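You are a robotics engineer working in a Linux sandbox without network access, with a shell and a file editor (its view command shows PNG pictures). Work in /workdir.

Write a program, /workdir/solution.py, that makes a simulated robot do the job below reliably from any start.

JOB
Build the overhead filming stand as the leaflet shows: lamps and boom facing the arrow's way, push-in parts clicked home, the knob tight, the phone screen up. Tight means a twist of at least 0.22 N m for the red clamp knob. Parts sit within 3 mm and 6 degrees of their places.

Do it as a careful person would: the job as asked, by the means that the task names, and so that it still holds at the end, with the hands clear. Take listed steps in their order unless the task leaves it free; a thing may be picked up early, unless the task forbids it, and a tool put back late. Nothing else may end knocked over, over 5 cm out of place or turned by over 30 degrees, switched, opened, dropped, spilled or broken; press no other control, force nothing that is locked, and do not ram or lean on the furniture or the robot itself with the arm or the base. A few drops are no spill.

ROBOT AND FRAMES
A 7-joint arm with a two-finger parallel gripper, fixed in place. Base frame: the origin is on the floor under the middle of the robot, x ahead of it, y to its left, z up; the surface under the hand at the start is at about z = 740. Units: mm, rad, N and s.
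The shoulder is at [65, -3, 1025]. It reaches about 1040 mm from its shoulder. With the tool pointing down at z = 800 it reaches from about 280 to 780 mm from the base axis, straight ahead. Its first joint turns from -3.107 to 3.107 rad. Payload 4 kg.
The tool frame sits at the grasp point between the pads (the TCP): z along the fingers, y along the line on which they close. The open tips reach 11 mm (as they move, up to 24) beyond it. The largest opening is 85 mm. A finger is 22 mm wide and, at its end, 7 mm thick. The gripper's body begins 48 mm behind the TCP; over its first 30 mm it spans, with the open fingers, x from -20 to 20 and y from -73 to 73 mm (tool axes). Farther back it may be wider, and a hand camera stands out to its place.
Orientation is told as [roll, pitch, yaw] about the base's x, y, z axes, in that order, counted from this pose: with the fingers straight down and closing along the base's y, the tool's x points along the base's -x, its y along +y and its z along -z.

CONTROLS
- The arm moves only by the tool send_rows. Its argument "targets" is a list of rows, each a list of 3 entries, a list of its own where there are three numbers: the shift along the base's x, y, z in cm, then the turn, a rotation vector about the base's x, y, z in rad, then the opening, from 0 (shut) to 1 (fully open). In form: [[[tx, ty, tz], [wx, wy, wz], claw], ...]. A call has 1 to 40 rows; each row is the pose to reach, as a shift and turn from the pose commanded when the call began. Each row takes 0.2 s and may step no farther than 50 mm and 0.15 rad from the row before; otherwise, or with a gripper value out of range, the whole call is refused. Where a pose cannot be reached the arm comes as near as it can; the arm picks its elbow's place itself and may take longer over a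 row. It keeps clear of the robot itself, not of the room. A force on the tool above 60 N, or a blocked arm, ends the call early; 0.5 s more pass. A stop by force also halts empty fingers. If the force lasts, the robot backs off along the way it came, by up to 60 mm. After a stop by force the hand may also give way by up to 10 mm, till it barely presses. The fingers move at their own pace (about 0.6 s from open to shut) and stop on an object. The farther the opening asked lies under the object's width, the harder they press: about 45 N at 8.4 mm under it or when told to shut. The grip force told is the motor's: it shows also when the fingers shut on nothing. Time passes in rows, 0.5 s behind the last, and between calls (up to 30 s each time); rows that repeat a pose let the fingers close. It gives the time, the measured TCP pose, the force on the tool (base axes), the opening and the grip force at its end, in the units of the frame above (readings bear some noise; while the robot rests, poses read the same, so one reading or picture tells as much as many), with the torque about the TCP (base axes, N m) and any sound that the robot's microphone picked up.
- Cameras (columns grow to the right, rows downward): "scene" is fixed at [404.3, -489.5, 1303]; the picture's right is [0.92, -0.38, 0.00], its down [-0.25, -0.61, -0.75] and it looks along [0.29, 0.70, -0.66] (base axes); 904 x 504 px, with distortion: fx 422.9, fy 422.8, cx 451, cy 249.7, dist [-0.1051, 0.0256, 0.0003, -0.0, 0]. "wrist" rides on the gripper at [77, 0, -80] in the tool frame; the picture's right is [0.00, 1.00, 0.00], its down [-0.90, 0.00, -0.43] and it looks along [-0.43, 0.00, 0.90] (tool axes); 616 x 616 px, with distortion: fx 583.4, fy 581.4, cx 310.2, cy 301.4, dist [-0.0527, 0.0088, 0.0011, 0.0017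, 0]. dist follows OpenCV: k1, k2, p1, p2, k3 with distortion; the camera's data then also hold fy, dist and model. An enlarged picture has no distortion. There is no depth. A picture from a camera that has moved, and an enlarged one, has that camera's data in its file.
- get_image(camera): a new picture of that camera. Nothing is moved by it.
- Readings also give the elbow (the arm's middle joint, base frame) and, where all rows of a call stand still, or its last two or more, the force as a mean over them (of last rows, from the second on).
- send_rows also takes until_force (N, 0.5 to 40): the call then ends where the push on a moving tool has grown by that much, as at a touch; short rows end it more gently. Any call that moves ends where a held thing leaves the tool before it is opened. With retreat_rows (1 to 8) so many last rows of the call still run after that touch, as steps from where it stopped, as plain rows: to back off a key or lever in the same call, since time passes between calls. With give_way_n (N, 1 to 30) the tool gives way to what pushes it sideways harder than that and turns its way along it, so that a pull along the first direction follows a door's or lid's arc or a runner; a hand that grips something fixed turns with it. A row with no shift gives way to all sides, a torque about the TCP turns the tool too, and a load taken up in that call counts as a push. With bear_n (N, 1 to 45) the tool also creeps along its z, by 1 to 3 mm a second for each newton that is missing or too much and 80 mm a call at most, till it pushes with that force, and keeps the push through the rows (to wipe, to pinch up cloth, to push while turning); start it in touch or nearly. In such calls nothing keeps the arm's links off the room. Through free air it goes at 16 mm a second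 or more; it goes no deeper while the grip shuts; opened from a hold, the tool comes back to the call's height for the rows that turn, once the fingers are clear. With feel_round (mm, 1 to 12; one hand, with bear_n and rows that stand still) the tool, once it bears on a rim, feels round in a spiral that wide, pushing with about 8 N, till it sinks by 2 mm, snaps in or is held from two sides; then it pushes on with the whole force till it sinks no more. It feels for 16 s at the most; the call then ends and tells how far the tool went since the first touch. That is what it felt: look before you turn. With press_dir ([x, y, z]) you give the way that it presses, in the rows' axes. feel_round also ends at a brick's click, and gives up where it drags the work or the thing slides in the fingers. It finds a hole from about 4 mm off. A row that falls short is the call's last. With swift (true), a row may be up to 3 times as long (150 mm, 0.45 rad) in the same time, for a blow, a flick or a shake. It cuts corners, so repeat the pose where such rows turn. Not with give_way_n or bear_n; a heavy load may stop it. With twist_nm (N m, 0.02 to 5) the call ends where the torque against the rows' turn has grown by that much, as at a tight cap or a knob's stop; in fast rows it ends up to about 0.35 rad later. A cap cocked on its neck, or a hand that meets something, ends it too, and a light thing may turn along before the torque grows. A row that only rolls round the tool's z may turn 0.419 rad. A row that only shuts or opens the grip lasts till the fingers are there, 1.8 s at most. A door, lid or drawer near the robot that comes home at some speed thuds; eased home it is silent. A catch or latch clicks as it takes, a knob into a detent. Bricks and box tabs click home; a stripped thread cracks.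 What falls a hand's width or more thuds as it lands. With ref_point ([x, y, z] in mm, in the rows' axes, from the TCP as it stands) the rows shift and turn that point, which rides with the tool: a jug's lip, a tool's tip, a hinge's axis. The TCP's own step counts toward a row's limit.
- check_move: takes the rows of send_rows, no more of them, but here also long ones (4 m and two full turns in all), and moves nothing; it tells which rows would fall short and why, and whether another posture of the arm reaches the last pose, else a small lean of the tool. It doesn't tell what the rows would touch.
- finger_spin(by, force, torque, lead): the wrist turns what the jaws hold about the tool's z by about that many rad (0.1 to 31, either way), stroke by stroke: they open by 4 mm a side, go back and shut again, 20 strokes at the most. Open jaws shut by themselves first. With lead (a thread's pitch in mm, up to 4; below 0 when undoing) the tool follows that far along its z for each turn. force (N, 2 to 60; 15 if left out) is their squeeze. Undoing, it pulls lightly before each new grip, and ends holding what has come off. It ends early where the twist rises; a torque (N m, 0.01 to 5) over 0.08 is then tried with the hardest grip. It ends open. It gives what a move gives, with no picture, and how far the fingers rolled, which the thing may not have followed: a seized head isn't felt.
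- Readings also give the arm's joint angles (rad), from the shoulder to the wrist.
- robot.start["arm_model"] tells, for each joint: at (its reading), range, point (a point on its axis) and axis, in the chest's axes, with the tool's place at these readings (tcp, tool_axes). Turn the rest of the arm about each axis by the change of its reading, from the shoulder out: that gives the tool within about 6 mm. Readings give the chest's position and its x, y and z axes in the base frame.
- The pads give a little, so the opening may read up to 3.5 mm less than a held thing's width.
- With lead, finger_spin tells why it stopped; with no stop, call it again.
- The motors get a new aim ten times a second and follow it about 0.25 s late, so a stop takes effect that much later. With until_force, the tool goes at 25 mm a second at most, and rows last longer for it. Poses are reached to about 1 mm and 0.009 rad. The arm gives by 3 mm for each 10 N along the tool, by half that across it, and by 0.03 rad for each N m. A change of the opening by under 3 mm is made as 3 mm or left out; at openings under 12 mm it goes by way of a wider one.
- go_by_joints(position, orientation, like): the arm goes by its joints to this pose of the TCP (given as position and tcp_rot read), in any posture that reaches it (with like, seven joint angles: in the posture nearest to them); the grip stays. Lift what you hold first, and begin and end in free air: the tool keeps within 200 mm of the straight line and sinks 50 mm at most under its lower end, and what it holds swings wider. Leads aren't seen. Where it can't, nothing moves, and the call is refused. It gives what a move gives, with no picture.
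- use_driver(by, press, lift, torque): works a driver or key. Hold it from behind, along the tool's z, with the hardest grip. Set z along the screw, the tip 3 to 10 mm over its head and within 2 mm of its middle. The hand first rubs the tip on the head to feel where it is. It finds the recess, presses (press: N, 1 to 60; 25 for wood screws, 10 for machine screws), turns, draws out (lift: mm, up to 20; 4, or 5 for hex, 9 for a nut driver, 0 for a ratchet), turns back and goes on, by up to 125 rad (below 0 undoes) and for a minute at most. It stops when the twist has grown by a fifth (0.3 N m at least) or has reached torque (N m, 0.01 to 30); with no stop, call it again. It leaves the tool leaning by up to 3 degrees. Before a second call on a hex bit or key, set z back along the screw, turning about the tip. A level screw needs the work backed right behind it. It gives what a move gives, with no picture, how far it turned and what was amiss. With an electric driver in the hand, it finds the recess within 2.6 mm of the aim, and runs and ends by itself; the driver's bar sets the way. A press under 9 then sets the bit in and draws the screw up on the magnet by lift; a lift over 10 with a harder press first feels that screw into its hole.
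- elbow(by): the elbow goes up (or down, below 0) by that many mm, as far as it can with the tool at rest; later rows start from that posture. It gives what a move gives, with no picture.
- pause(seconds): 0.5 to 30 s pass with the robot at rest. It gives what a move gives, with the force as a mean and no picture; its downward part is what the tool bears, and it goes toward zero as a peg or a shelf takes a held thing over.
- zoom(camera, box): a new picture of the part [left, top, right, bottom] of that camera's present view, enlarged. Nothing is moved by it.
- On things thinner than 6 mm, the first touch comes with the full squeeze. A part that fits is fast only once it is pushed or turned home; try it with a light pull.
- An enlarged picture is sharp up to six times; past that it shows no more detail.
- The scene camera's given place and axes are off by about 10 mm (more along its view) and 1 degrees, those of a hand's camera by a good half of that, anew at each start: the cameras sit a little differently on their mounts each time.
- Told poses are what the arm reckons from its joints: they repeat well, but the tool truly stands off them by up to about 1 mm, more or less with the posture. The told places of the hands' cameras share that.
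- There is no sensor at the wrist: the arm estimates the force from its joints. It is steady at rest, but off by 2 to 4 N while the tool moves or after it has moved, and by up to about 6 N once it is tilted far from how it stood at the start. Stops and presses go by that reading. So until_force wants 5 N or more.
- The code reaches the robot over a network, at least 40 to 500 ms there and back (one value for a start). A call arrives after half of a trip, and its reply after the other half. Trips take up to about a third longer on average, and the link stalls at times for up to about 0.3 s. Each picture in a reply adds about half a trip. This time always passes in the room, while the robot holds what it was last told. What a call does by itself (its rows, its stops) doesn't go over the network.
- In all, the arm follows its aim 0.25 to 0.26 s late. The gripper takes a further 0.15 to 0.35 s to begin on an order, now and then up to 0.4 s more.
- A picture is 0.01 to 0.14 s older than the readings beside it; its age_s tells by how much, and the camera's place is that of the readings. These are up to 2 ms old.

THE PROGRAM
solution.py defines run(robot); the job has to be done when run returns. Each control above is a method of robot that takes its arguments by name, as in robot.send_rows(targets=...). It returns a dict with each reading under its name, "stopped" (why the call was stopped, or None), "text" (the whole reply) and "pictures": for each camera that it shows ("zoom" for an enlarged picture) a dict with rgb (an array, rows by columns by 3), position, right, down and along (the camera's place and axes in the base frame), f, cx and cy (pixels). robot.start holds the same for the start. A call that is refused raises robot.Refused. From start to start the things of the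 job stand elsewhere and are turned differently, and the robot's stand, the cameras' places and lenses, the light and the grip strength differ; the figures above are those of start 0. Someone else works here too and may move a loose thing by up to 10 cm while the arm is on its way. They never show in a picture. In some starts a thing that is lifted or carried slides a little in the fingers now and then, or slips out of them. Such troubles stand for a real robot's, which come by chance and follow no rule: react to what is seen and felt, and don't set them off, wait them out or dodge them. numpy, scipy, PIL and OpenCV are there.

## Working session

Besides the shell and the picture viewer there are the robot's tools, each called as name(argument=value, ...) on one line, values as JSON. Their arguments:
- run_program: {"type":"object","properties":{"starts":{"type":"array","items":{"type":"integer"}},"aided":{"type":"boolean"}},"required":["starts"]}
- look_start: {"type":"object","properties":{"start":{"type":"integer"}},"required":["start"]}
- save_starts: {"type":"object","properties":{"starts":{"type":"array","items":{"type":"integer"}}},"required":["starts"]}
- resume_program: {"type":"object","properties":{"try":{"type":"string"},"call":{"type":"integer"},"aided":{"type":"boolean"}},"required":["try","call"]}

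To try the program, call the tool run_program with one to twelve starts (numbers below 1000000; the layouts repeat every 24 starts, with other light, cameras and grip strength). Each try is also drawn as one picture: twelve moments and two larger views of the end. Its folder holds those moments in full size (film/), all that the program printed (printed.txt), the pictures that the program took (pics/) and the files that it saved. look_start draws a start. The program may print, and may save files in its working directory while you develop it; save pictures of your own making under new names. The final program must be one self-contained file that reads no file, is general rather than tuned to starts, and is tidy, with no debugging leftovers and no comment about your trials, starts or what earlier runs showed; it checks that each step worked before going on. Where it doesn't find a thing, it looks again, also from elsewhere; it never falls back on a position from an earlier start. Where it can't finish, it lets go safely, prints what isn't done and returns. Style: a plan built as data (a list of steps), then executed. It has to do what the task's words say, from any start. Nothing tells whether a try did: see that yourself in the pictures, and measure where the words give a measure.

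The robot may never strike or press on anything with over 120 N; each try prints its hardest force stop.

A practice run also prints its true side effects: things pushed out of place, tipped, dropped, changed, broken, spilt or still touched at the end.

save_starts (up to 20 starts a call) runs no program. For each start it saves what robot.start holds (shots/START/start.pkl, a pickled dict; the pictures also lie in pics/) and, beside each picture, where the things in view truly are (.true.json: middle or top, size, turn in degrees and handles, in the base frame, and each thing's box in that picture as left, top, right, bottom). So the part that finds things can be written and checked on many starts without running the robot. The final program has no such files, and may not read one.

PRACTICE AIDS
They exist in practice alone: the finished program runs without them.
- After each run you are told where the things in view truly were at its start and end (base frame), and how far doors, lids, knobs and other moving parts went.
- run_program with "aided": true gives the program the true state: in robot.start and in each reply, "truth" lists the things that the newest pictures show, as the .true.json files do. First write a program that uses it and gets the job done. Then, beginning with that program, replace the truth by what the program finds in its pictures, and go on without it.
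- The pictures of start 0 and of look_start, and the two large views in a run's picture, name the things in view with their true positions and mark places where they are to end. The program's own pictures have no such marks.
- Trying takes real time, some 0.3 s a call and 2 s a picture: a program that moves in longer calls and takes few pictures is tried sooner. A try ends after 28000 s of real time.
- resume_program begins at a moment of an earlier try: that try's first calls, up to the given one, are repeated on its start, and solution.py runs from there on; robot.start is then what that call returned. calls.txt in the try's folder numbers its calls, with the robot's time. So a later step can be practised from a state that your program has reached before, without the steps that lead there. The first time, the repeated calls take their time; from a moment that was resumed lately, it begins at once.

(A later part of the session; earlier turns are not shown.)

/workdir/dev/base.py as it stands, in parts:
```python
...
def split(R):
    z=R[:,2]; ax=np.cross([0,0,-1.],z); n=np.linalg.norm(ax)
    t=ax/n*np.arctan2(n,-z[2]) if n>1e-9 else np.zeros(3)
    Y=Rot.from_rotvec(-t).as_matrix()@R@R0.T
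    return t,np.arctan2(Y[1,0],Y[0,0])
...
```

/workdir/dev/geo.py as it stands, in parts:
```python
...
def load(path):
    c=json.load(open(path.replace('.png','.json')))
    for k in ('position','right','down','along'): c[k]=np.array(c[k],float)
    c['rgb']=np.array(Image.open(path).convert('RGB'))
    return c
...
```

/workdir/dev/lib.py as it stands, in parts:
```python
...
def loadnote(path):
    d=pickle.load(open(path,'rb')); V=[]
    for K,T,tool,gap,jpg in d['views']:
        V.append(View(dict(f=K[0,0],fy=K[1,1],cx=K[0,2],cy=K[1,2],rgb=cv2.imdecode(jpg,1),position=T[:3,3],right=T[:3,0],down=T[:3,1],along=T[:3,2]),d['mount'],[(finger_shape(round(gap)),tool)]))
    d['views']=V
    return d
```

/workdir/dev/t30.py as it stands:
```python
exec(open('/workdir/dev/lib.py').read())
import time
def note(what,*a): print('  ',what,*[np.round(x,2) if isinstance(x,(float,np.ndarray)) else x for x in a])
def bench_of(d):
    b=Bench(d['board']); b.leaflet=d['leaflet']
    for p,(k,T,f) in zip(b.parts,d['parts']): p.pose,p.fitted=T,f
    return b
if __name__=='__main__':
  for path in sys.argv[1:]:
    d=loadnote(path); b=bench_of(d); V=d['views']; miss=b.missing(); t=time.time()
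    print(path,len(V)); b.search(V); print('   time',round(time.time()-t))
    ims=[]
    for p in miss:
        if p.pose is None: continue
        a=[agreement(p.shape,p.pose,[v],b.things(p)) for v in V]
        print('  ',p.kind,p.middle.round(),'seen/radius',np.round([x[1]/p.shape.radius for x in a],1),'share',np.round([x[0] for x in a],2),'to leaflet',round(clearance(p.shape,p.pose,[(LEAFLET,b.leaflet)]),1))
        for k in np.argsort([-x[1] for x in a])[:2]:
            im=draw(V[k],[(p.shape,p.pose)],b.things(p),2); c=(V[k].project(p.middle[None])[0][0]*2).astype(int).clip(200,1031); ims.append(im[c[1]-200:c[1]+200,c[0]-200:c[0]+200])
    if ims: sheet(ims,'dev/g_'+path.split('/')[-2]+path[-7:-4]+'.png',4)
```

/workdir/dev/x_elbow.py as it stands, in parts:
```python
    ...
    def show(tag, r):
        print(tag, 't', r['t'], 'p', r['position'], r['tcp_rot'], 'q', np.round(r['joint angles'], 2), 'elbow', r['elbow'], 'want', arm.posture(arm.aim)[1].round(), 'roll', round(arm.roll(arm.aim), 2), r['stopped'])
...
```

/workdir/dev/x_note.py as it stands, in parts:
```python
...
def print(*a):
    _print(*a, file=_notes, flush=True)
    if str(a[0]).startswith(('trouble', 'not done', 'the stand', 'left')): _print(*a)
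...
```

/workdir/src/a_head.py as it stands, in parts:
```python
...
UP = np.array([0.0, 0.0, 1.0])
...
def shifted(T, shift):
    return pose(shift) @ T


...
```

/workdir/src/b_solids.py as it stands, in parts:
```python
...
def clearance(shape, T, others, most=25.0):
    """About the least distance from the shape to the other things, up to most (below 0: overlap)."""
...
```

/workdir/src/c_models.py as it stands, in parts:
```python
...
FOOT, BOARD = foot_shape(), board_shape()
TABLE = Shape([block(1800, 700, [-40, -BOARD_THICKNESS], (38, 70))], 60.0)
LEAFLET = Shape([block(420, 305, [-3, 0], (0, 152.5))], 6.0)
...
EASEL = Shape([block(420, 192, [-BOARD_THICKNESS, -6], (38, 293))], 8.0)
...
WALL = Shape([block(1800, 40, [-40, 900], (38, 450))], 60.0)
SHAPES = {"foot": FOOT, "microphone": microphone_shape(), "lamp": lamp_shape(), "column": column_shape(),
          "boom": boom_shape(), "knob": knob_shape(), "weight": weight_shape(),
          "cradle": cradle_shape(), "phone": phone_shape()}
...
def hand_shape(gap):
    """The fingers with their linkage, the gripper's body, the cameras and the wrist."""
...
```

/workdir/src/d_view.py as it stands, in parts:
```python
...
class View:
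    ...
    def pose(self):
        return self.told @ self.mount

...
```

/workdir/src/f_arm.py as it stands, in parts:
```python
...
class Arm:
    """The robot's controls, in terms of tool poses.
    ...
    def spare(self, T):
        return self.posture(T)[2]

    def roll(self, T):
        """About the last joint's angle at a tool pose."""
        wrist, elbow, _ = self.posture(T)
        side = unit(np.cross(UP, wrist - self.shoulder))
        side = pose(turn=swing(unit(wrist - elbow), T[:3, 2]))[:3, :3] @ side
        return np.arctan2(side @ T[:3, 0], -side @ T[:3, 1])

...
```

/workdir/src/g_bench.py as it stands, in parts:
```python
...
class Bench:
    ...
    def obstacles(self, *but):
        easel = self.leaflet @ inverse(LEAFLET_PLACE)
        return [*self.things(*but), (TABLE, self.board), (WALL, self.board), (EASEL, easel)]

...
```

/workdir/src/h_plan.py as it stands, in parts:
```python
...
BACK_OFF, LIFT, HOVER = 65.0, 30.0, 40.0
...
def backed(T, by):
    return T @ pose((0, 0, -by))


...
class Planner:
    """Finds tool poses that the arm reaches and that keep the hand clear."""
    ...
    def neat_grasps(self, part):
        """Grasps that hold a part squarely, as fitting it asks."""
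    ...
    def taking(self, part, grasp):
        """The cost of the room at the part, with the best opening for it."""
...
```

```bash
cd /workdir; cat > dev/t40.py <<'E'
exec(open('/workdir/dev/t30.py').read().split("if __name__")[0])
class R:
    def __init__(s,n): s.start=pickle.load(open(f'shots/{n}/start.pkl','rb'))
def scene(path):
    d=loadnote(path) if '/n' in path else pickle.load(open(path,'rb'))
    b=bench_of(d); arm=Arm(R(0)); arm.aim=d['aim']; arm.opening=d['opening']; arm.reading=dict(arm.reading,finger_gap=d['gap']); arm.reading['joint angles']=[0]*6+[arm.roll(arm.aim)]
    return d,b,arm,Planner(arm,b)
def who(b,shape,T,part=None,most=20):
    names={id(BOARD):'board',id(LEAFLET):'leaflet',id(TABLE):'table',id(WALL):'wall',id(EASEL):'easel',**{id(v):k for k,v in SHAPES.items()}}
    return {names[id(s)]:round(c,1) for s,U in b.obstacles(part) for c in [clearance(shape,T,[(s,U)],most)] if c<most}
if __name__=='__main__':
    d,b,arm,pl=scene('runs/020_start12/n025.pkl'); p=b.parts[d['index']]
    print(show(p.pose),show(b.leaflet),show(b.board))
    for g in pl.neat_grasps(p):
        T=p.pose@g.grip
        if T[2,2]<-.25 and arm.spare(T)>-15 and g.hold.width==36:
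            print(g.hold.centre,T[:3,2].round(2),T[:3,0].round(2),T[:3,3].round(),'spare',[round(arm.spare(U)) for U in (T,backed(T,BACK_OFF),shifted(T,LIFT*UP))],who(b,hand_shape(56),T,p),round(clearance(hand_shape(56),T,[(p.shape,p.pose)]),1),pl.taking(p,g))
E
OMP_NUM_THREADS=1 python3 dev/t40.py | cut -c1-220
```

```text
[962.64 204.3  750.14] rpy [  5.51 -87.85 -22.49] [776.7    5.14 742.87] rpy [ 59.97   0.05 -91.58] [574.57  43.87 750.  ] rpy [ -0.03   0.06 -89.96]
(0, 0, 78) [ 0.91 -0.28 -0.3 ] [-0.29  0.09 -0.95] [876. 231. 757.] spare [86, 130, 93] {'board': np.float64(-19.4), 'leaflet': np.float64(-18.9), 'table': np.float64(-15.1), 'easel': np.float64(-0.9)} 10.0 (inf, 85.0)
(0, 0, 78) [ 0.91 -0.28 -0.3 ] [-0.29  0.09 -0.95] [876. 231. 761.] spare [87, 131, 94] {'board': np.float64(-22.2), 'leaflet': np.float64(-18.3), 'table': np.float64(-15.0), 'easel': np.float64(0.4)} 10.0 (inf, 85.0)
(0, 0, 78) [ 0.91 -0.28 -0.3 ] [-0.29  0.09 -0.95] [876. 231. 764.] spare [88, 131, 95] {'board': np.float64(-19.8), 'leaflet': np.float64(-17.4), 'table': np.float64(-15.4), 'easel': np.float64(3.4)} 10.0 (inf, 85.0)
(0, 0, 78) [ 0.88 -0.27 -0.39] [-0.37  0.12 -0.92] [876. 231. 758.] spare [86, 130, 92] {'board': np.float64(-13.4), 'leaflet': np.float64(-17.4), 'table': np.float64(-15.0), 'easel': np.float64(-1.2)} 10.0 (inf, 85.0)
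(0, 0, 78) [ 0.88 -0.27 -0.39] [-0.37  0.12 -0.92] [876. 231. 762.] spare [87, 131, 93] {'board': np.float64(-10.3), 'leaflet': np.float64(-17.4), 'table': np.float64(-15.2), 'easel': np.float64(0.2)} 10.0 (inf, 85.0)
(0, 0, 78) [ 0.88 -0.27 -0.39] [-0.37  0.12 -0.92] [876. 231. 765.] spare [88, 131, 94] {'board': np.float64(-8.1), 'leaflet': np.float64(-16.2), 'table': np.float64(-15.4), 'easel': np.float64(3.2)} 10.0 (inf, 85.0)
(0, 0, 78) [ 0.85 -0.26 -0.47] [-0.45  0.14 -0.88] [877. 231. 759.] spare [83, 126, 88] {'board': np.float64(-2.9), 'leaflet': np.float64(-18.1), 'table': np.float64(-14.9), 'easel': np.float64(-1.5)} 10.0 (inf, 85.0)
(0, 0, 78) [ 0.85 -0.26 -0.47] [-0.45  0.14 -0.88] [877. 231. 763.] spare [84, 127, 89] {'board': np.float64(-0.4), 'leaflet': np.float64(-16.9), 'table': np.float64(-15.0), 'easel': np.float64(0.1)} 10.0 (inf, 85.0)
(0, 0, 78) [ 0.85 -0.26 -0.47] [-0.45  0.14 -0.88] [877. 231. 766.] spare [85, 127, 89] {'board': np.float64(-1.3), 'leaflet': np.float64(-15.5), 'table': np.float64(-14.4), 'easel': np.float64(3.1)} 10.0 (inf, 85.0)
(0, 0, 78) [ 0.8  -0.24 -0.55] [-0.52  0.16 -0.84] [877. 230. 760.] spare [77, 119, 81] {'board': np.float64(-4.1), 'leaflet': np.float64(-19.0), 'table': np.float64(-14.8), 'easel': np.float64(-1.4)} 10.0 (inf, 85.0)
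(0, 0, 78) [ 0.8  -0.24 -0.55] [-0.52  0.16 -0.84] [877. 230. 764.] spare [78, 119, 81] {'board': np.float64(-4.3), 'leaflet': np.float64(-16.8), 'table': np.float64(-14.7), 'easel': np.float64(0.1)} 10.0 (inf, 85.0)
(0, 0, 78) [ 0.8  -0.24 -0.55] [-0.52  0.16 -0.84] [877. 230. 767.] spare [78, 119, 82] {'board': np.float64(-3.3), 'leaflet': np.float64(-15.6), 'table': np.float64(-14.2), 'easel': np.float64(3.1)} 10.0 (inf, 85.0)
(0, 0, 78) [ 0.75 -0.23 -0.62] [-0.59  0.18 -0.79] [878. 230. 761.] spare [68, 107, 71] {'board': np.float64(1.9), 'leaflet': np.float64(-19.2), 'table': np.float64(-15.3), 'easel': np.float64(-1.4)} 10.0 (inf, 85.0)
(0, 0, 78) [ 0.75 -0.23 -0.62] [-0.59  0.18 -0.79] [878. 230. 765.] spare [69, 107, 71] {'board': np.float64(4.3), 'leaflet': np.float64(-18.1), 'table': np.float64(-13.8), 'easel': np.float64(0.2)} 10.0 (inf, 85.0)
(0, 0, 78) [ 0.75 -0.23 -0.62] [-0.59  0.18 -0.79] [878. 230. 768.] spare [69, 108, 71] {'board': np.float64(5.7), 'leaflet': np.float64(-16.3), 'table': np.float64(-10.8), 'easel': np.float64(3.2)} 10.0 (inf, 85.0)
(0, 0, 78) [ 0.7  -0.21 -0.69] [-0.66  0.2  -0.73] [879. 230. 762.] spare [57, 92, 58] {'board': np.float64(9.0), 'leaflet': np.float64(-17.9), 'table': np.float64(-6.2), 'easel': np.float64(-1.5)} 10.0 (inf, 85.0)
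(0, 0, 78) [ 0.7  -0.21 -0.69] [-0.66  0.2  -0.73] [879. 230. 766.] spare [57, 92, 58] {'board': np.float64(12.7), 'leaflet': np.float64(-19.4), 'table': np.float64(-2.2), 'easel': np.float64(0.4)} 10.0 (inf, 85.0)
(0, 0, 78) [ 0.7  -0.21 -0.69] [-0.66  0.2  -0.73] [879. 230. 769.] spare [57, 92, 59] {'board': np.float64(13.4), 'leaflet': np.float64(-17.4), 'table': np.float64(0.8), 'easel': np.float64(3.4)} 10.0 (inf, 85.0)
(0, 0, 78) [ 0.63 -0.19 -0.75] [-0.72  0.22 -0.66] [879. 230. 763.] spare [43, 74, 43] {'board': np.float64(17.8), 'leaflet': np.float64(-18.5), 'table': np.float64(-0.3), 'easel': np.float64(-1.5)} 10.0 (inf, 85.0)
(0, 0, 78) [ 0.63 -0.19 -0.75] [-0.72  0.22 -0.66] [879. 230. 767.] spare [43, 74, 43] {'board': np.float64(18.1), 'leaflet': np.float64(-18.8), 'table': np.float64(3.7), 'easel': np.float64(0.7)} 10.0 (inf, 85.0)
(0, 0, 78) [ 0.63 -0.19 -0.75] [-0.72  0.22 -0.66] [879. 230. 770.] spare [43, 74, 43] {'leaflet': np.float64(-17.6), 'table': np.float64(6.7), 'easel': np.float64(3.7)} 10.0 (inf, 85.0)
(0, 0, 78) [ 0.57 -0.17 -0.81] [-0.77  0.24 -0.59] [880. 229. 764.] spare [26, 54, 26] {'leaflet': np.float64(-19.7), 'table': np.float64(0.1), 'easel': np.float64(-1.3)} 10.0 (inf, 85.0)
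(0, 0, 78) [ 0.57 -0.17 -0.81] [-0.77  0.24 -0.59] [880. 229. 768.] spare [26, 54, 26] {'leaflet': np.float64(-17.9), 'table': np.float64(4.1), 'easel': np.float64(1.1)} 10.0 (inf, 85.0)
(0, 0, 78) [ 0.57 -0.17 -0.81] [-0.77  0.24 -0.59] [880. 229. 771.] spare [26, 53, 26] {'leaflet': np.float64(-19.6), 'table': np.float64(7.1), 'easel': np.float64(4.1)} 10.0 (inf, 85.0)
(0, 0, 78) [ 0.5  -0.15 -0.86] [-0.82  0.25 -0.52] [881. 229. 765.] spare [8, 31, 7] {'leaflet': np.float64(-18.2), 'table': np.float64(0.5), 'easel': np.float64(-1.0)} 10.0 (inf, 85.0)
(0, 0, 78) [ 0.5  -0.15 -0.86] [-0.82  0.25 -0.52] [881. 229. 769.] spare [8, 31, 7] {'leaflet': np.float64(-19.5), 'table': np.float64(4.5), 'easel': np.float64(1.6)} 10.0 (inf, 85.0)
(0, 0, 78) [ 0.5  -0.15 -0.86] [-0.82  0.25 -0.52] [881. 229. 772.] spare [8, 30, 7] {'leaflet': np.float64(-19.3), 'table': np.float64(7.5), 'easel': np.float64(4.6)} 10.0 (inf, 85.0)
(0, 0, 78) [ 0.42 -0.12 -0.9 ] [-0.86  0.26 -0.44] [882. 229. 765.] spare [-12, 6, -14] {'leaflet': np.float64(-17.5), 'table': np.float64(1.1), 'easel': np.float64(-1.2)} 10.0 (inf, 85.0)
(0, 0, 78) [ 0.42 -0.12 -0.9 ] [-0.86  0.26 -0.44] [882. 229. 769.] spare [-13, 6, -14] {'leaflet': np.float64(-17.8), 'table': np.float64(5.1), 'easel': np.float64(2.1)} 10.0 (inf, 85.0)
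(0, 0, 78) [ 0.42 -0.12 -0.9 ] [-0.86  0.26 -0.44] [882. 229. 772.] spare [-13, 5, -14] {'leaflet': np.float64(-18.6), 'table': np.float64(8.1), 'easel': np.float64(5.1)} 10.0 (inf, 85.0)
(0, 0, 78) [ 0.42 -0.12 -0.9 ] [ 0.86 -0.26  0.44] [882. 229. 765.] spare [-12, 6, -14] {'leaflet': np.float64(-17.5), 'table': np.float64(1.1), 'easel': np.float64(-1.2)} 10.0 (inf, 85.0)
(0, 0, 78) [ 0.42 -0.12 -0.9 ] [ 0.86 -0.26  0.44] [882. 229. 769.] spare [-13, 6, -14] {'leaflet': np.float64(-17.8), 'table': np.float64(5.1), 'easel': np.float64(2.1)} 10.0 (inf, 85.0)
(0, 0, 78) [ 0.42 -0.12 -0.9 ] [ 0.86 -0.26  0.44] [882. 229. 772.] spare [-13, 5, -14] {'leaflet': np.float64(-18.6), 'table': np.float64(8.1), 'easel': np.float64(5.1)} 10.0 (inf, 85.0)
(0, 0, 78) [ 0.5  -0.15 -0.86] [ 0.82 -0.25  0.52] [881. 229. 765.] spare [8, 31, 7] {'leaflet': np.float64(-18.2), 'table': np.float64(0.5), 'easel': np.float64(-1.0)} 10.0 (inf, 85.0)
(0, 0, 78) [ 0.5  -0.15 -0.86] [ 0.82 -0.25  0.52] [881. 229. 769.] spare [8, 31, 7] {'leaflet': np.float64(-19.5), 'table': np.float64(4.5), 'easel': np.float64(1.6)} 10.0 (inf, 85.0)
(0, 0, 78) [ 0.5  -0.15 -0.86] [ 0.82 -0.25  0.52] [881. 229. 772.] spare [8, 30, 7] {'leaflet': np.float64(-19.3), 'table': np.float64(7.5), 'easel': np.float64(4.6)} 10.0 (inf, 85.0)
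(0, 0, 78) [ 0.57 -0.17 -0.81] [ 0.77 -0.24  0.59] [880. 229. 764.] spare [26, 54, 26] {'leaflet': np.float64(-19.7), 'table': np.float64(0.1), 'easel': np.float64(-1.3)} 10.0 (inf, 85.0)
(0, 0, 78) [ 0.57 -0.17 -0.81] [ 0.77 -0.24  0.59] [880. 229. 768.] spare [26, 54, 26] {'leaflet': np.float64(-17.9), 'table': np.float64(4.1), 'easel': np.float64(1.1)} 10.0 (inf, 85.0)
(0, 0, 78) [ 0.57 -0.17 -0.81] [ 0.77 -0.24  0.59] [880. 229. 771.] spare [26, 53, 26] {'leaflet': np.float64(-19.6), 'table': np.float64(7.1), 'easel': np.float64(4.1)} 10.0 (inf, 85.0)
(0, 0, 78) [ 0.63 -0.19 -0.75] [ 0.72 -0.22  0.66] [879. 230. 763.] spare [43, 74, 43] {'leaflet': np.float64(-18.5), 'table': np.float64(-0.3), 'easel': np.float64(-1.5)} 10.0 (inf, 85.0)
(0, 0, 78) [ 0.63 -0.19 -0.75] [ 0.72 -0.22  0.66] [879. 230. 767.] spare [43, 74, 43] {'leaflet': np.float64(-18.8), 'table': np.float64(3.7), 'easel': np.float64(0.7)} 10.0 (inf, 85.0)
(0, 0, 78) [ 0.63 -0.19 -0.75] [ 0.72 -0.22  0.66] [879. 230. 770.] spare [43, 74, 43] {'leaflet': np.float64(-17.6), 'table': np.float64(6.7), 'easel': np.float64(3.7)} 10.0 (inf, 85.0)
(0, 0, 78) [ 0.7  -0.21 -0.69] [ 0.66 -0.2   0.73] [879. 230. 762.] spare [57, 92, 58] {'leaflet': np.float64(-17.9), 'table': np.float64(-0.6), 'easel': np.float64(-1.5)} 10.0 (inf, 85.0)
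(0, 0, 78) [ 0.7  -0.21 -0.69] [ 0.66 -0.2   0.73] [879. 230. 766.] spare [57, 92, 58] {'leaflet': np.float64(-19.4), 'table': np.float64(3.4), 'easel': np.float64(0.4)} 10.0 (inf, 85.0)
(0, 0, 78) [ 0.7  -0.21 -0.69] [ 0.66 -0.2   0.73] [879. 230. 769.] spare [57, 92, 59] {'leaflet': np.float64(-17.4), 'table': np.float64(6.4), 'easel': np.float64(3.4)} 10.0 (inf, 85.0)
(0, 0, 78) [ 0.75 -0.23 -0.62] [ 0.59 -0.18  0.79] [878. 230. 761.] spare [68, 107, 71] {'leaflet': np.float64(-19.2), 'table': np.float64(-0.8), 'easel': np.float64(-1.4)} 10.0 (inf, 85.0)
(0, 0, 78) [ 0.75 -0.23 -0.62] [ 0.59 -0.18  0.79] [878. 230. 765.] spare [69, 107, 71] {'leaflet': np.float64(-18.1), 'table': np.float64(3.2), 'easel': np.float64(0.2)} 10.0 (inf, 85.0)
(0, 0, 78) [ 0.75 -0.23 -0.62] [ 0.59 -0.18  0.79] [878. 230. 768.] spare [69, 108, 71] {'leaflet': np.float64(-16.3), 'table': np.float64(6.2), 'easel': np.float64(3.2)} 10.0 (inf, 85.0)
(0, 0, 78) [ 0.8  -0.24 -0.55] [ 0.52 -0.16  0.84] [877. 230. 760.] spare [77, 119, 81] {'board': np.float64(18.0), 'leaflet': np.float64(-19.0), 'table': np.float64(-0.9), 'easel': np.float64(-1.4)} 10.0 (inf, 85.0)
(0, 0, 78) [ 0.8  -0.24 -0.55] [ 0.52 -0.16  0.84] [877. 230. 764.] spare [78, 119, 81] {'leaflet': np.float64(-16.8), 'table': np.float64(3.1), 'easel': np.float64(0.1)} 10.0 (inf, 85.0)
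(0, 0, 78) [ 0.8  -0.24 -0.55] [ 0.52 -0.16  0.84] [877. 230. 767.] spare [78, 119, 82] {'leaflet': np.float64(-15.6), 'table': np.float64(6.1), 'easel': np.float64(3.1)} 10.0 (inf, 85.0)
(0, 0, 78) [ 0.85 -0.26 -0.47] [ 0.45 -0.14  0.88] [877. 231. 759.] spare [83, 126, 88] {'board': np.float64(10.0), 'leaflet': np.float64(-18.1), 'table': np.float64(-10.0), 'easel': np.float64(-1.5)} 10.0 (inf, 85.0)
(0, 0, 78) [ 0.85 -0.26 -0.47] [ 0.45 -0.14  0.88] [877. 231. 763.] spare [84, 127, 89] {'board': np.float64(11.7), 'leaflet': np.float64(-16.9), 'table': np.float64(-6.0), 'easel': np.float64(0.1)} 10.0 (inf, 85.0)
(0, 0, 78) [ 0.85 -0.26 -0.47] [ 0.45 -0.14  0.88] [877. 231. 766.] spare [85, 127, 89] {'board': np.float64(13.2), 'leaflet': np.float64(-15.5), 'table': np.float64(-3.0), 'easel': np.float64(3.1)} 10.0 (inf, 85.0)
(0, 0, 78) [ 0.88 -0.27 -0.39] [ 0.37 -0.12  0.92] [876. 231. 758.] spare [86, 130, 92] {'board': np.float64(6.9), 'leaflet': np.float64(-17.4), 'table': np.float64(-15.5), 'easel': np.float64(-1.2)} 10.0 (inf, 85.0)
(0, 0, 78) [ 0.88 -0.27 -0.39] [ 0.37 -0.12  0.92] [876. 231. 762.] spare [87, 131, 93] {'board': np.float64(8.9), 'leaflet': np.float64(-17.4), 'table': np.float64(-15.2), 'easel': np.float64(0.2)} 10.0 (inf, 85.0)
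(0, 0, 78) [ 0.88 -0.27 -0.39] [ 0.37 -0.12  0.92] [876. 231. 765.] spare [88, 131, 94] {'board': np.float64(7.7), 'leaflet': np.float64(-16.2), 'table': np.float64(-12.2), 'easel': np.float64(3.2)} 10.0 (inf, 85.0)
(0, 0, 78) [ 0.91 -0.28 -0.3 ] [ 0.29 -0.09  0.95] [876. 231. 757.] spare [86, 130, 93] {'board': np.float64(4.9), 'leaflet': np.float64(-18.9), 'table': np.float64(-15.3), 'easel': np.float64(-0.9)} 10.0 (inf, 85.0)
(0, 0, 78) [ 0.91 -0.28 -0.3 ] [ 0.29 -0.09  0.95] [876. 231. 761.] spare [87, 131, 94] {'board': np.float64(6.8), 'leaflet': np.float64(-18.3), 'table': np.float64(-15.5), 'easel': np.float64(0.4)} 10.0 (inf, 85.0)
(0, 0, 78) [ 0.91 -0.28 -0.3 ] [ 0.29 -0.09  0.95] [876. 231. 764.] spare [88, 131, 95] {'board': np.float64(9.5), 'leaflet': np.float64(-17.4), 'table': np.float64(-14.7), 'easel': np.float64(3.4)} 10.0 (inf, 85.0)
(0, 0, 85) [ 0.91 -0.28 -0.3 ] [-0.29  0.09 -0.95] [865. 234. 759.] spare [93, 136, 101] {'board': np.float64(-16.7), 'leaflet': np.float64(-11.1), 'table': np.float64(-14.7), 'easel': np.float64(-1.1)} 10.0 (inf, 85.0)
(0, 0, 85) [ 0.88 -0.27 -0.39] [-0.37  0.12 -0.92] [866. 234. 760.] spare [94, 137, 100] {'board': np.float64(-12.2), 'leaflet': np.float64(-9.7), 'table': np.float64(-14.3), 'easel': np.float64(-1.0)} 10.0 (inf, 85.0)
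(0, 0, 85) [ 0.85 -0.26 -0.47] [-0.45  0.14 -0.88] [867. 234. 762.] spare [91, 133, 96] {'board': np.float64(-6.7), 'leaflet': np.float64(-8.7), 'table': np.float64(-15.4), 'easel': np.float64(-1.2)} 10.0 (inf, 85.0)
(0, 0, 85) [ 0.8  -0.24 -0.55] [-0.52  0.16 -0.84] [867. 233. 763.] spare [85, 126, 89] {'board': np.float64(-10.0), 'leaflet': np.float64(-9.4), 'table': np.float64(-14.6), 'easel': np.float64(-1.5)} 10.0 (inf, 85.0)
(0, 0, 85) [ 0.75 -0.23 -0.62] [-0.59  0.18 -0.79] [868. 233. 764.] spare [76, 114, 78] {'board': np.float64(-1.3), 'leaflet': np.float64(-10.8), 'table': np.float64(-15.0), 'easel': np.float64(-1.1)} 10.0 (inf, 85.0)
(0, 0, 85) [ 0.7  -0.21 -0.69] [-0.66  0.2  -0.73] [869. 233. 765.] spare [64, 99, 66] {'board': np.float64(7.3), 'leaflet': np.float64(-12.0), 'table': np.float64(-3.2), 'easel': np.float64(-0.6)} 10.0 (inf, 85.0)
(0, 0, 85) [ 0.63 -0.19 -0.75] [-0.72  0.22 -0.66] [870. 232. 766.] spare [50, 81, 50] {'board': np.float64(12.9), 'leaflet': np.float64(-13.5), 'table': np.float64(2.9), 'easel': np.float64(-0.1)} 10.0 (inf, 85.0)
(0, 0, 85) [ 0.57 -0.17 -0.81] [-0.77  0.24 -0.59] [871. 232. 767.] spare [33, 60, 33] {'board': np.float64(19.4), 'leaflet': np.float64(-15.6), 'table': np.float64(3.5), 'easel': np.float64(0.5)} 10.0 (inf, 85.0)
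(0, 0, 85) [ 0.5  -0.15 -0.86] [-0.82  0.25 -0.52] [873. 232. 768.] spare [15, 37, 14] {'leaflet': np.float64(-17.8), 'table': np.float64(4.2), 'easel': np.float64(1.2)} 10.0 (inf, 85.0)
(0, 0, 85) [ 0.42 -0.12 -0.9 ] [-0.86  0.26 -0.44] [874. 231. 769.] spare [-6, 12, -7] {'leaflet': np.float64(-19.3), 'table': np.float64(5.0), 'easel': np.float64(2.0)} 10.0 (inf, 85.0)
(0, 0, 85) [ 0.42 -0.12 -0.9 ] [ 0.86 -0.26  0.44] [874. 231. 769.] spare [-6, 12, -7] {'leaflet': np.float64(-19.3), 'table': np.float64(5.0), 'easel': np.float64(2.0)} 10.0 (inf, 85.0)
(0, 0, 85) [ 0.5  -0.15 -0.86] [ 0.82 -0.25  0.52] [873. 232. 768.] spare [15, 37, 14] {'leaflet': np.float64(-17.8), 'table': np.float64(4.2), 'easel': np.float64(1.2)} 10.0 (inf, 85.0)
(0, 0, 85) [ 0.57 -0.17 -0.81] [ 0.77 -0.24  0.59] [871. 232. 767.] spare [33, 60, 33] {'leaflet': np.float64(-15.6), 'table': np.float64(3.5), 'easel': np.float64(0.5)} 10.0 (inf, 85.0)
(0, 0, 85) [ 0.63 -0.19 -0.75] [ 0.72 -0.22  0.66] [870. 232. 766.] spare [50, 81, 50] {'leaflet': np.float64(-13.5), 'table': np.float64(2.9), 'easel': np.float64(-0.1)} 10.0 (inf, 85.0)
(0, 0, 85) [ 0.7  -0.21 -0.69] [ 0.66 -0.2   0.73] [869. 233. 765.] spare [64, 99, 66] {'leaflet': np.float64(-12.0), 'table': np.float64(2.4), 'easel': np.float64(-0.6)} 10.0 (inf, 85.0)
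(0, 0, 85) [ 0.75 -0.23 -0.62] [ 0.59 -0.18  0.79] [868. 233. 764.] spare [76, 114, 78] {'leaflet': np.float64(-10.8), 'table': np.float64(1.9), 'easel': np.float64(-1.1)} 10.0 (inf, 85.0)
(0, 0, 85) [ 0.8  -0.24 -0.55] [ 0.52 -0.16  0.84] [867. 233. 763.] spare [85, 126, 89] {'board': np.float64(15.3), 'leaflet': np.float64(-9.4), 'table': np.float64(1.5), 'easel': np.float64(-1.5)} 10.0 (inf, 85.0)
(0, 0, 85) [ 0.85 -0.26 -0.47] [ 0.45 -0.14  0.88] [867. 234. 762.] spare [91, 133, 96] {'board': np.float64(7.3), 'leaflet': np.float64(-8.7), 'table': np.float64(-7.9), 'easel': np.float64(-1.2)} 10.0 (inf, 85.0)
(0, 0, 85) [ 0.88 -0.27 -0.39] [ 0.37 -0.12  0.92] [866. 234. 760.] spare [94, 137, 100] {'board': np.float64(0.3), 'leaflet': np.float64(-9.7), 'table': np.float64(-14.9), 'easel': np.float64(-1.0)} 10.0 (inf, 85.0)
(0, 0, 85) [ 0.91 -0.28 -0.3 ] [ 0.29 -0.09  0.95] [865. 234. 759.] spare [93, 136, 101] {'board': np.float64(3.0), 'leaflet': np.float64(-11.1), 'table': np.float64(-14.9), 'easel': np.float64(-1.1)} 10.0 (inf, 85.0)
```

save_starts(starts=[12,13,15,16,17,18,19,20,21,22,23,60,39,40,41,42,43,44,45,46])

```text
shots/12: start.pkl, pics/000_scene.true.json, pics/000_wrist.true.json
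shots/13: start.pkl, pics/000_scene.true.json, pics/000_wrist.true.json
shots/15: start.pkl, pics/000_scene.true.json, pics/000_wrist.true.json
shots/16: start.pkl, pics/000_scene.true.json, pics/000_wrist.true.json
shots/17: start.pkl, pics/000_scene.true.json, pics/000_wrist.true.json
shots/18: start.pkl, pics/000_scene.true.json, pics/000_wrist.true.json
shots/19: start.pkl, pics/000_scene.true.json, pics/000_wrist.true.json
shots/20: start.pkl, pics/000_scene.true.json, pics/000_wrist.true.json
shots/21: start.pkl, pics/000_scene.true.json, pics/000_wrist.true.json
shots/22: start.pkl, pics/000_scene.true.json, pics/000_wrist.true.json
shots/23: start.pkl, pics/000_scene.true.json, pics/000_wrist.true.json
shots/60: start.pkl, pics/000_scene.true.json, pics/000_wrist.true.json
shots/39: start.pkl, pics/000_scene.true.json, pics/000_wrist.true.json
shots/40: start.pkl, pics/000_scene.true.json, pics/000_wrist.true.json
shots/41: start.pkl, pics/000_scene.true.json, pics/000_wrist.true.json
shots/42: start.pkl, pics/000_scene.true.json, pics/000_wrist.true.json
shots/43: start.pkl, pics/000_scene.true.json, pics/000_wrist.true.json
shots/44: start.pkl, pics/000_scene.true.json, pics/000_wrist.true.json
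shots/45: start.pkl, pics/000_scene.true.json, pics/000_wrist.true.json
shots/46: start.pkl, pics/000_scene.true.json, pics/000_wrist.true.json
```

```bash
cd /workdir; python3 - <<'E'
import json,os,glob,collections
L=collections.defaultdict(list)
for s in sorted(int(x) for x in os.listdir('shots')):
    for f in glob.glob(f'shots/{s}/pics/*.true.json'):
        d=json.load(open(f)); things=d if isinstance(d,list) else d.get('things',d)
        for t in things:
            if 'leaflet' in t['name'] or 'foot' in t['name']: L[s%24].append((s,t['name'].split()[-1],tuple(t['middle']),t.get('turn_deg',t.get('turn'))))
for k in sorted(L): print(k,sorted(set((x[1:]) for x in L[k])))
E
cat shots/36/pics/000_scene.true.json | head -c 600
```

```text
{"time_s": 0.0, "things": [{"name": "steel counterweight", "centre": [353.0, 208.0, 747.0], "size": [38.0, 36.0, 14.0], "yaw": 29.0, "tilt": 0, "foot_top_z": [740.0, 754.0], "box": [558, 388, 583, 413]}, {"name": "steel counterweight", "centre": [521.0, 184.0, 756.0], "size": [38.0, 36.0, 14.0], "yaw": -69.0, "tilt": 0, "foot_top_z": [749.0, 763.0], "box": [533, 316, 553, 334]}, {"name": "wooden boom", "centre": [690.0, -204.0, 776.0], "size": [222.0, 32.0, 54.0], "yaw": -90.0, "tilt": 0, "foot_top_z": [749.0, 803.0], "box": [608, 241, 684, 265]}, {"name": "red phone", "centre": [555.0, -285.0Traceback (most recent call last):
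  File "<stdin>", line 7, in <module>
KeyError: 'middle'
```

```bash
cd /workdir; python3 - <<'E'
import json,os,glob,collections,pickle,numpy as np
L=collections.defaultdict(lambda:collections.defaultdict(set))
for s in sorted(int(x) for x in os.listdir('shots')):
    for f in glob.glob(f'shots/{s}/pics/*.true.json'):
        for t in json.load(open(f))['things']:
            if 'leaflet' in t['name'] or 'foot' in t['name']: L[s%24][t['name'].split()[-1]].add((*map(int,t['centre']),int(t['yaw'])))
for k in sorted(L):
    p=sorted(glob.glob(f'runs/0[12][80]_start{k}/state0.pkl'))
    fit=''
    if p:
        d=pickle.load(open(p[-1],'rb')); T=d['leaflet']; fit=(T@[0,152.5,0,1])[:3].round(), np.degrees(np.arctan2(T[1,0],T[0,0])).round()
    print(k,dict(L[k]),'fit',fit)
E
```

```text
0 {'foot': {(575, 93, 769, -90)}, 'leaflet': {(865, 55, 873, -90)}} fit (array([845.,  54., 876.]), np.float64(-90.0))
1 {'foot': {(625, 43, 769, -90)}} fit (array([904.,  -9., 875.]), np.float64(-91.0))
2 {'foot': {(575, 43, 769, -90)}} fit (array([850.,  16., 874.]), np.float64(-91.0))
3 {'foot': {(625, 43, 769, -90)}} fit (array([893.,   8., 875.]), np.float64(-87.0))
4 {'foot': {(575, -7, 769, -90)}} fit (array([855., -59., 875.]), np.float64(-90.0))
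5 {'foot': {(625, 43, 769, -90)}} fit (array([911.,  -6., 873.]), np.float64(-91.0))
6 {'foot': {(93, -525, 769, -180)}, 'leaflet': {(41, -826, 873, 178)}} fit (array([  41., -808.,  875.]), np.float64(178.0))
7 {'foot': {(575, 43, 769, -90)}} fit (array([825.,   8., 875.]), np.float64(-89.0))
8 {'foot': {(575, -57, 769, -90)}, 'leaflet': {(866, -109, 873, -92)}} fit (array([ 847., -109.,  875.]), np.float64(-92.0))
9 {'foot': {(575, 43, 769, -90)}} fit (array([859.,  -9., 874.]), np.float64(-89.0))
10 {'foot': {(575, -57, 769, -90)}} fit (array([850., -90., 875.]), np.float64(-91.0))
11 {'foot': {(575, 43, 769, -90)}} fit (array([834.,  -1., 875.]), np.float64(-88.0))
12 {'foot': {(575, 43, 769, -90)}} fit (array([853.,   3., 875.]), np.float64(-92.0))
13 {'foot': {(625, -7, 769, -90)}} fit (array([902., -64., 875.]), np.float64(-90.0))
14 {'foot': {(575, -7, 769, -90)}, 'leaflet': {(864, -66, 873, -87)}} fit 
15 {'foot': {(625, -7, 769, -90)}, 'leaflet': {(915, -45, 873, -90)}} fit (array([895., -46., 875.]), np.float64(-90.0))
16 {'foot': {(575, 143, 769, -90)}} fit (array([846., 105., 876.]), np.float64(-90.0))
17 {'foot': {(575, 43, 769, -90)}, 'leaflet': {(865, 5, 873, -90)}} fit (array([846.,   5., 875.]), np.float64(-90.0))
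18 {'foot': {(575, 43, 769, -90)}} fit (array([852.,  34., 875.]), np.float64(-87.0))
19 {'foot': {(575, 43, 769, -90)}, 'leaflet': {(865, 5, 873, -90)}} fit (array([846.,   5., 875.]), np.float64(-90.0))
20 {'foot': {(575, -7, 769, -90)}} fit (array([855., -75., 875.]), np.float64(-92.0))
21 {'foot': {(575, 43, 769, -90)}} fit (array([855., -11., 875.]), np.float64(-92.0))
22 {'foot': {(575, -57, 769, -90)}, 'leaflet': {(869, -148, 873, -90)}} fit (array([850., -98., 875.]), np.float64(-90.0))
23 {'foot': {(625, 93, 769, -90)}} fit (array([878.,  46., 875.]), np.float64(-90.0))
```

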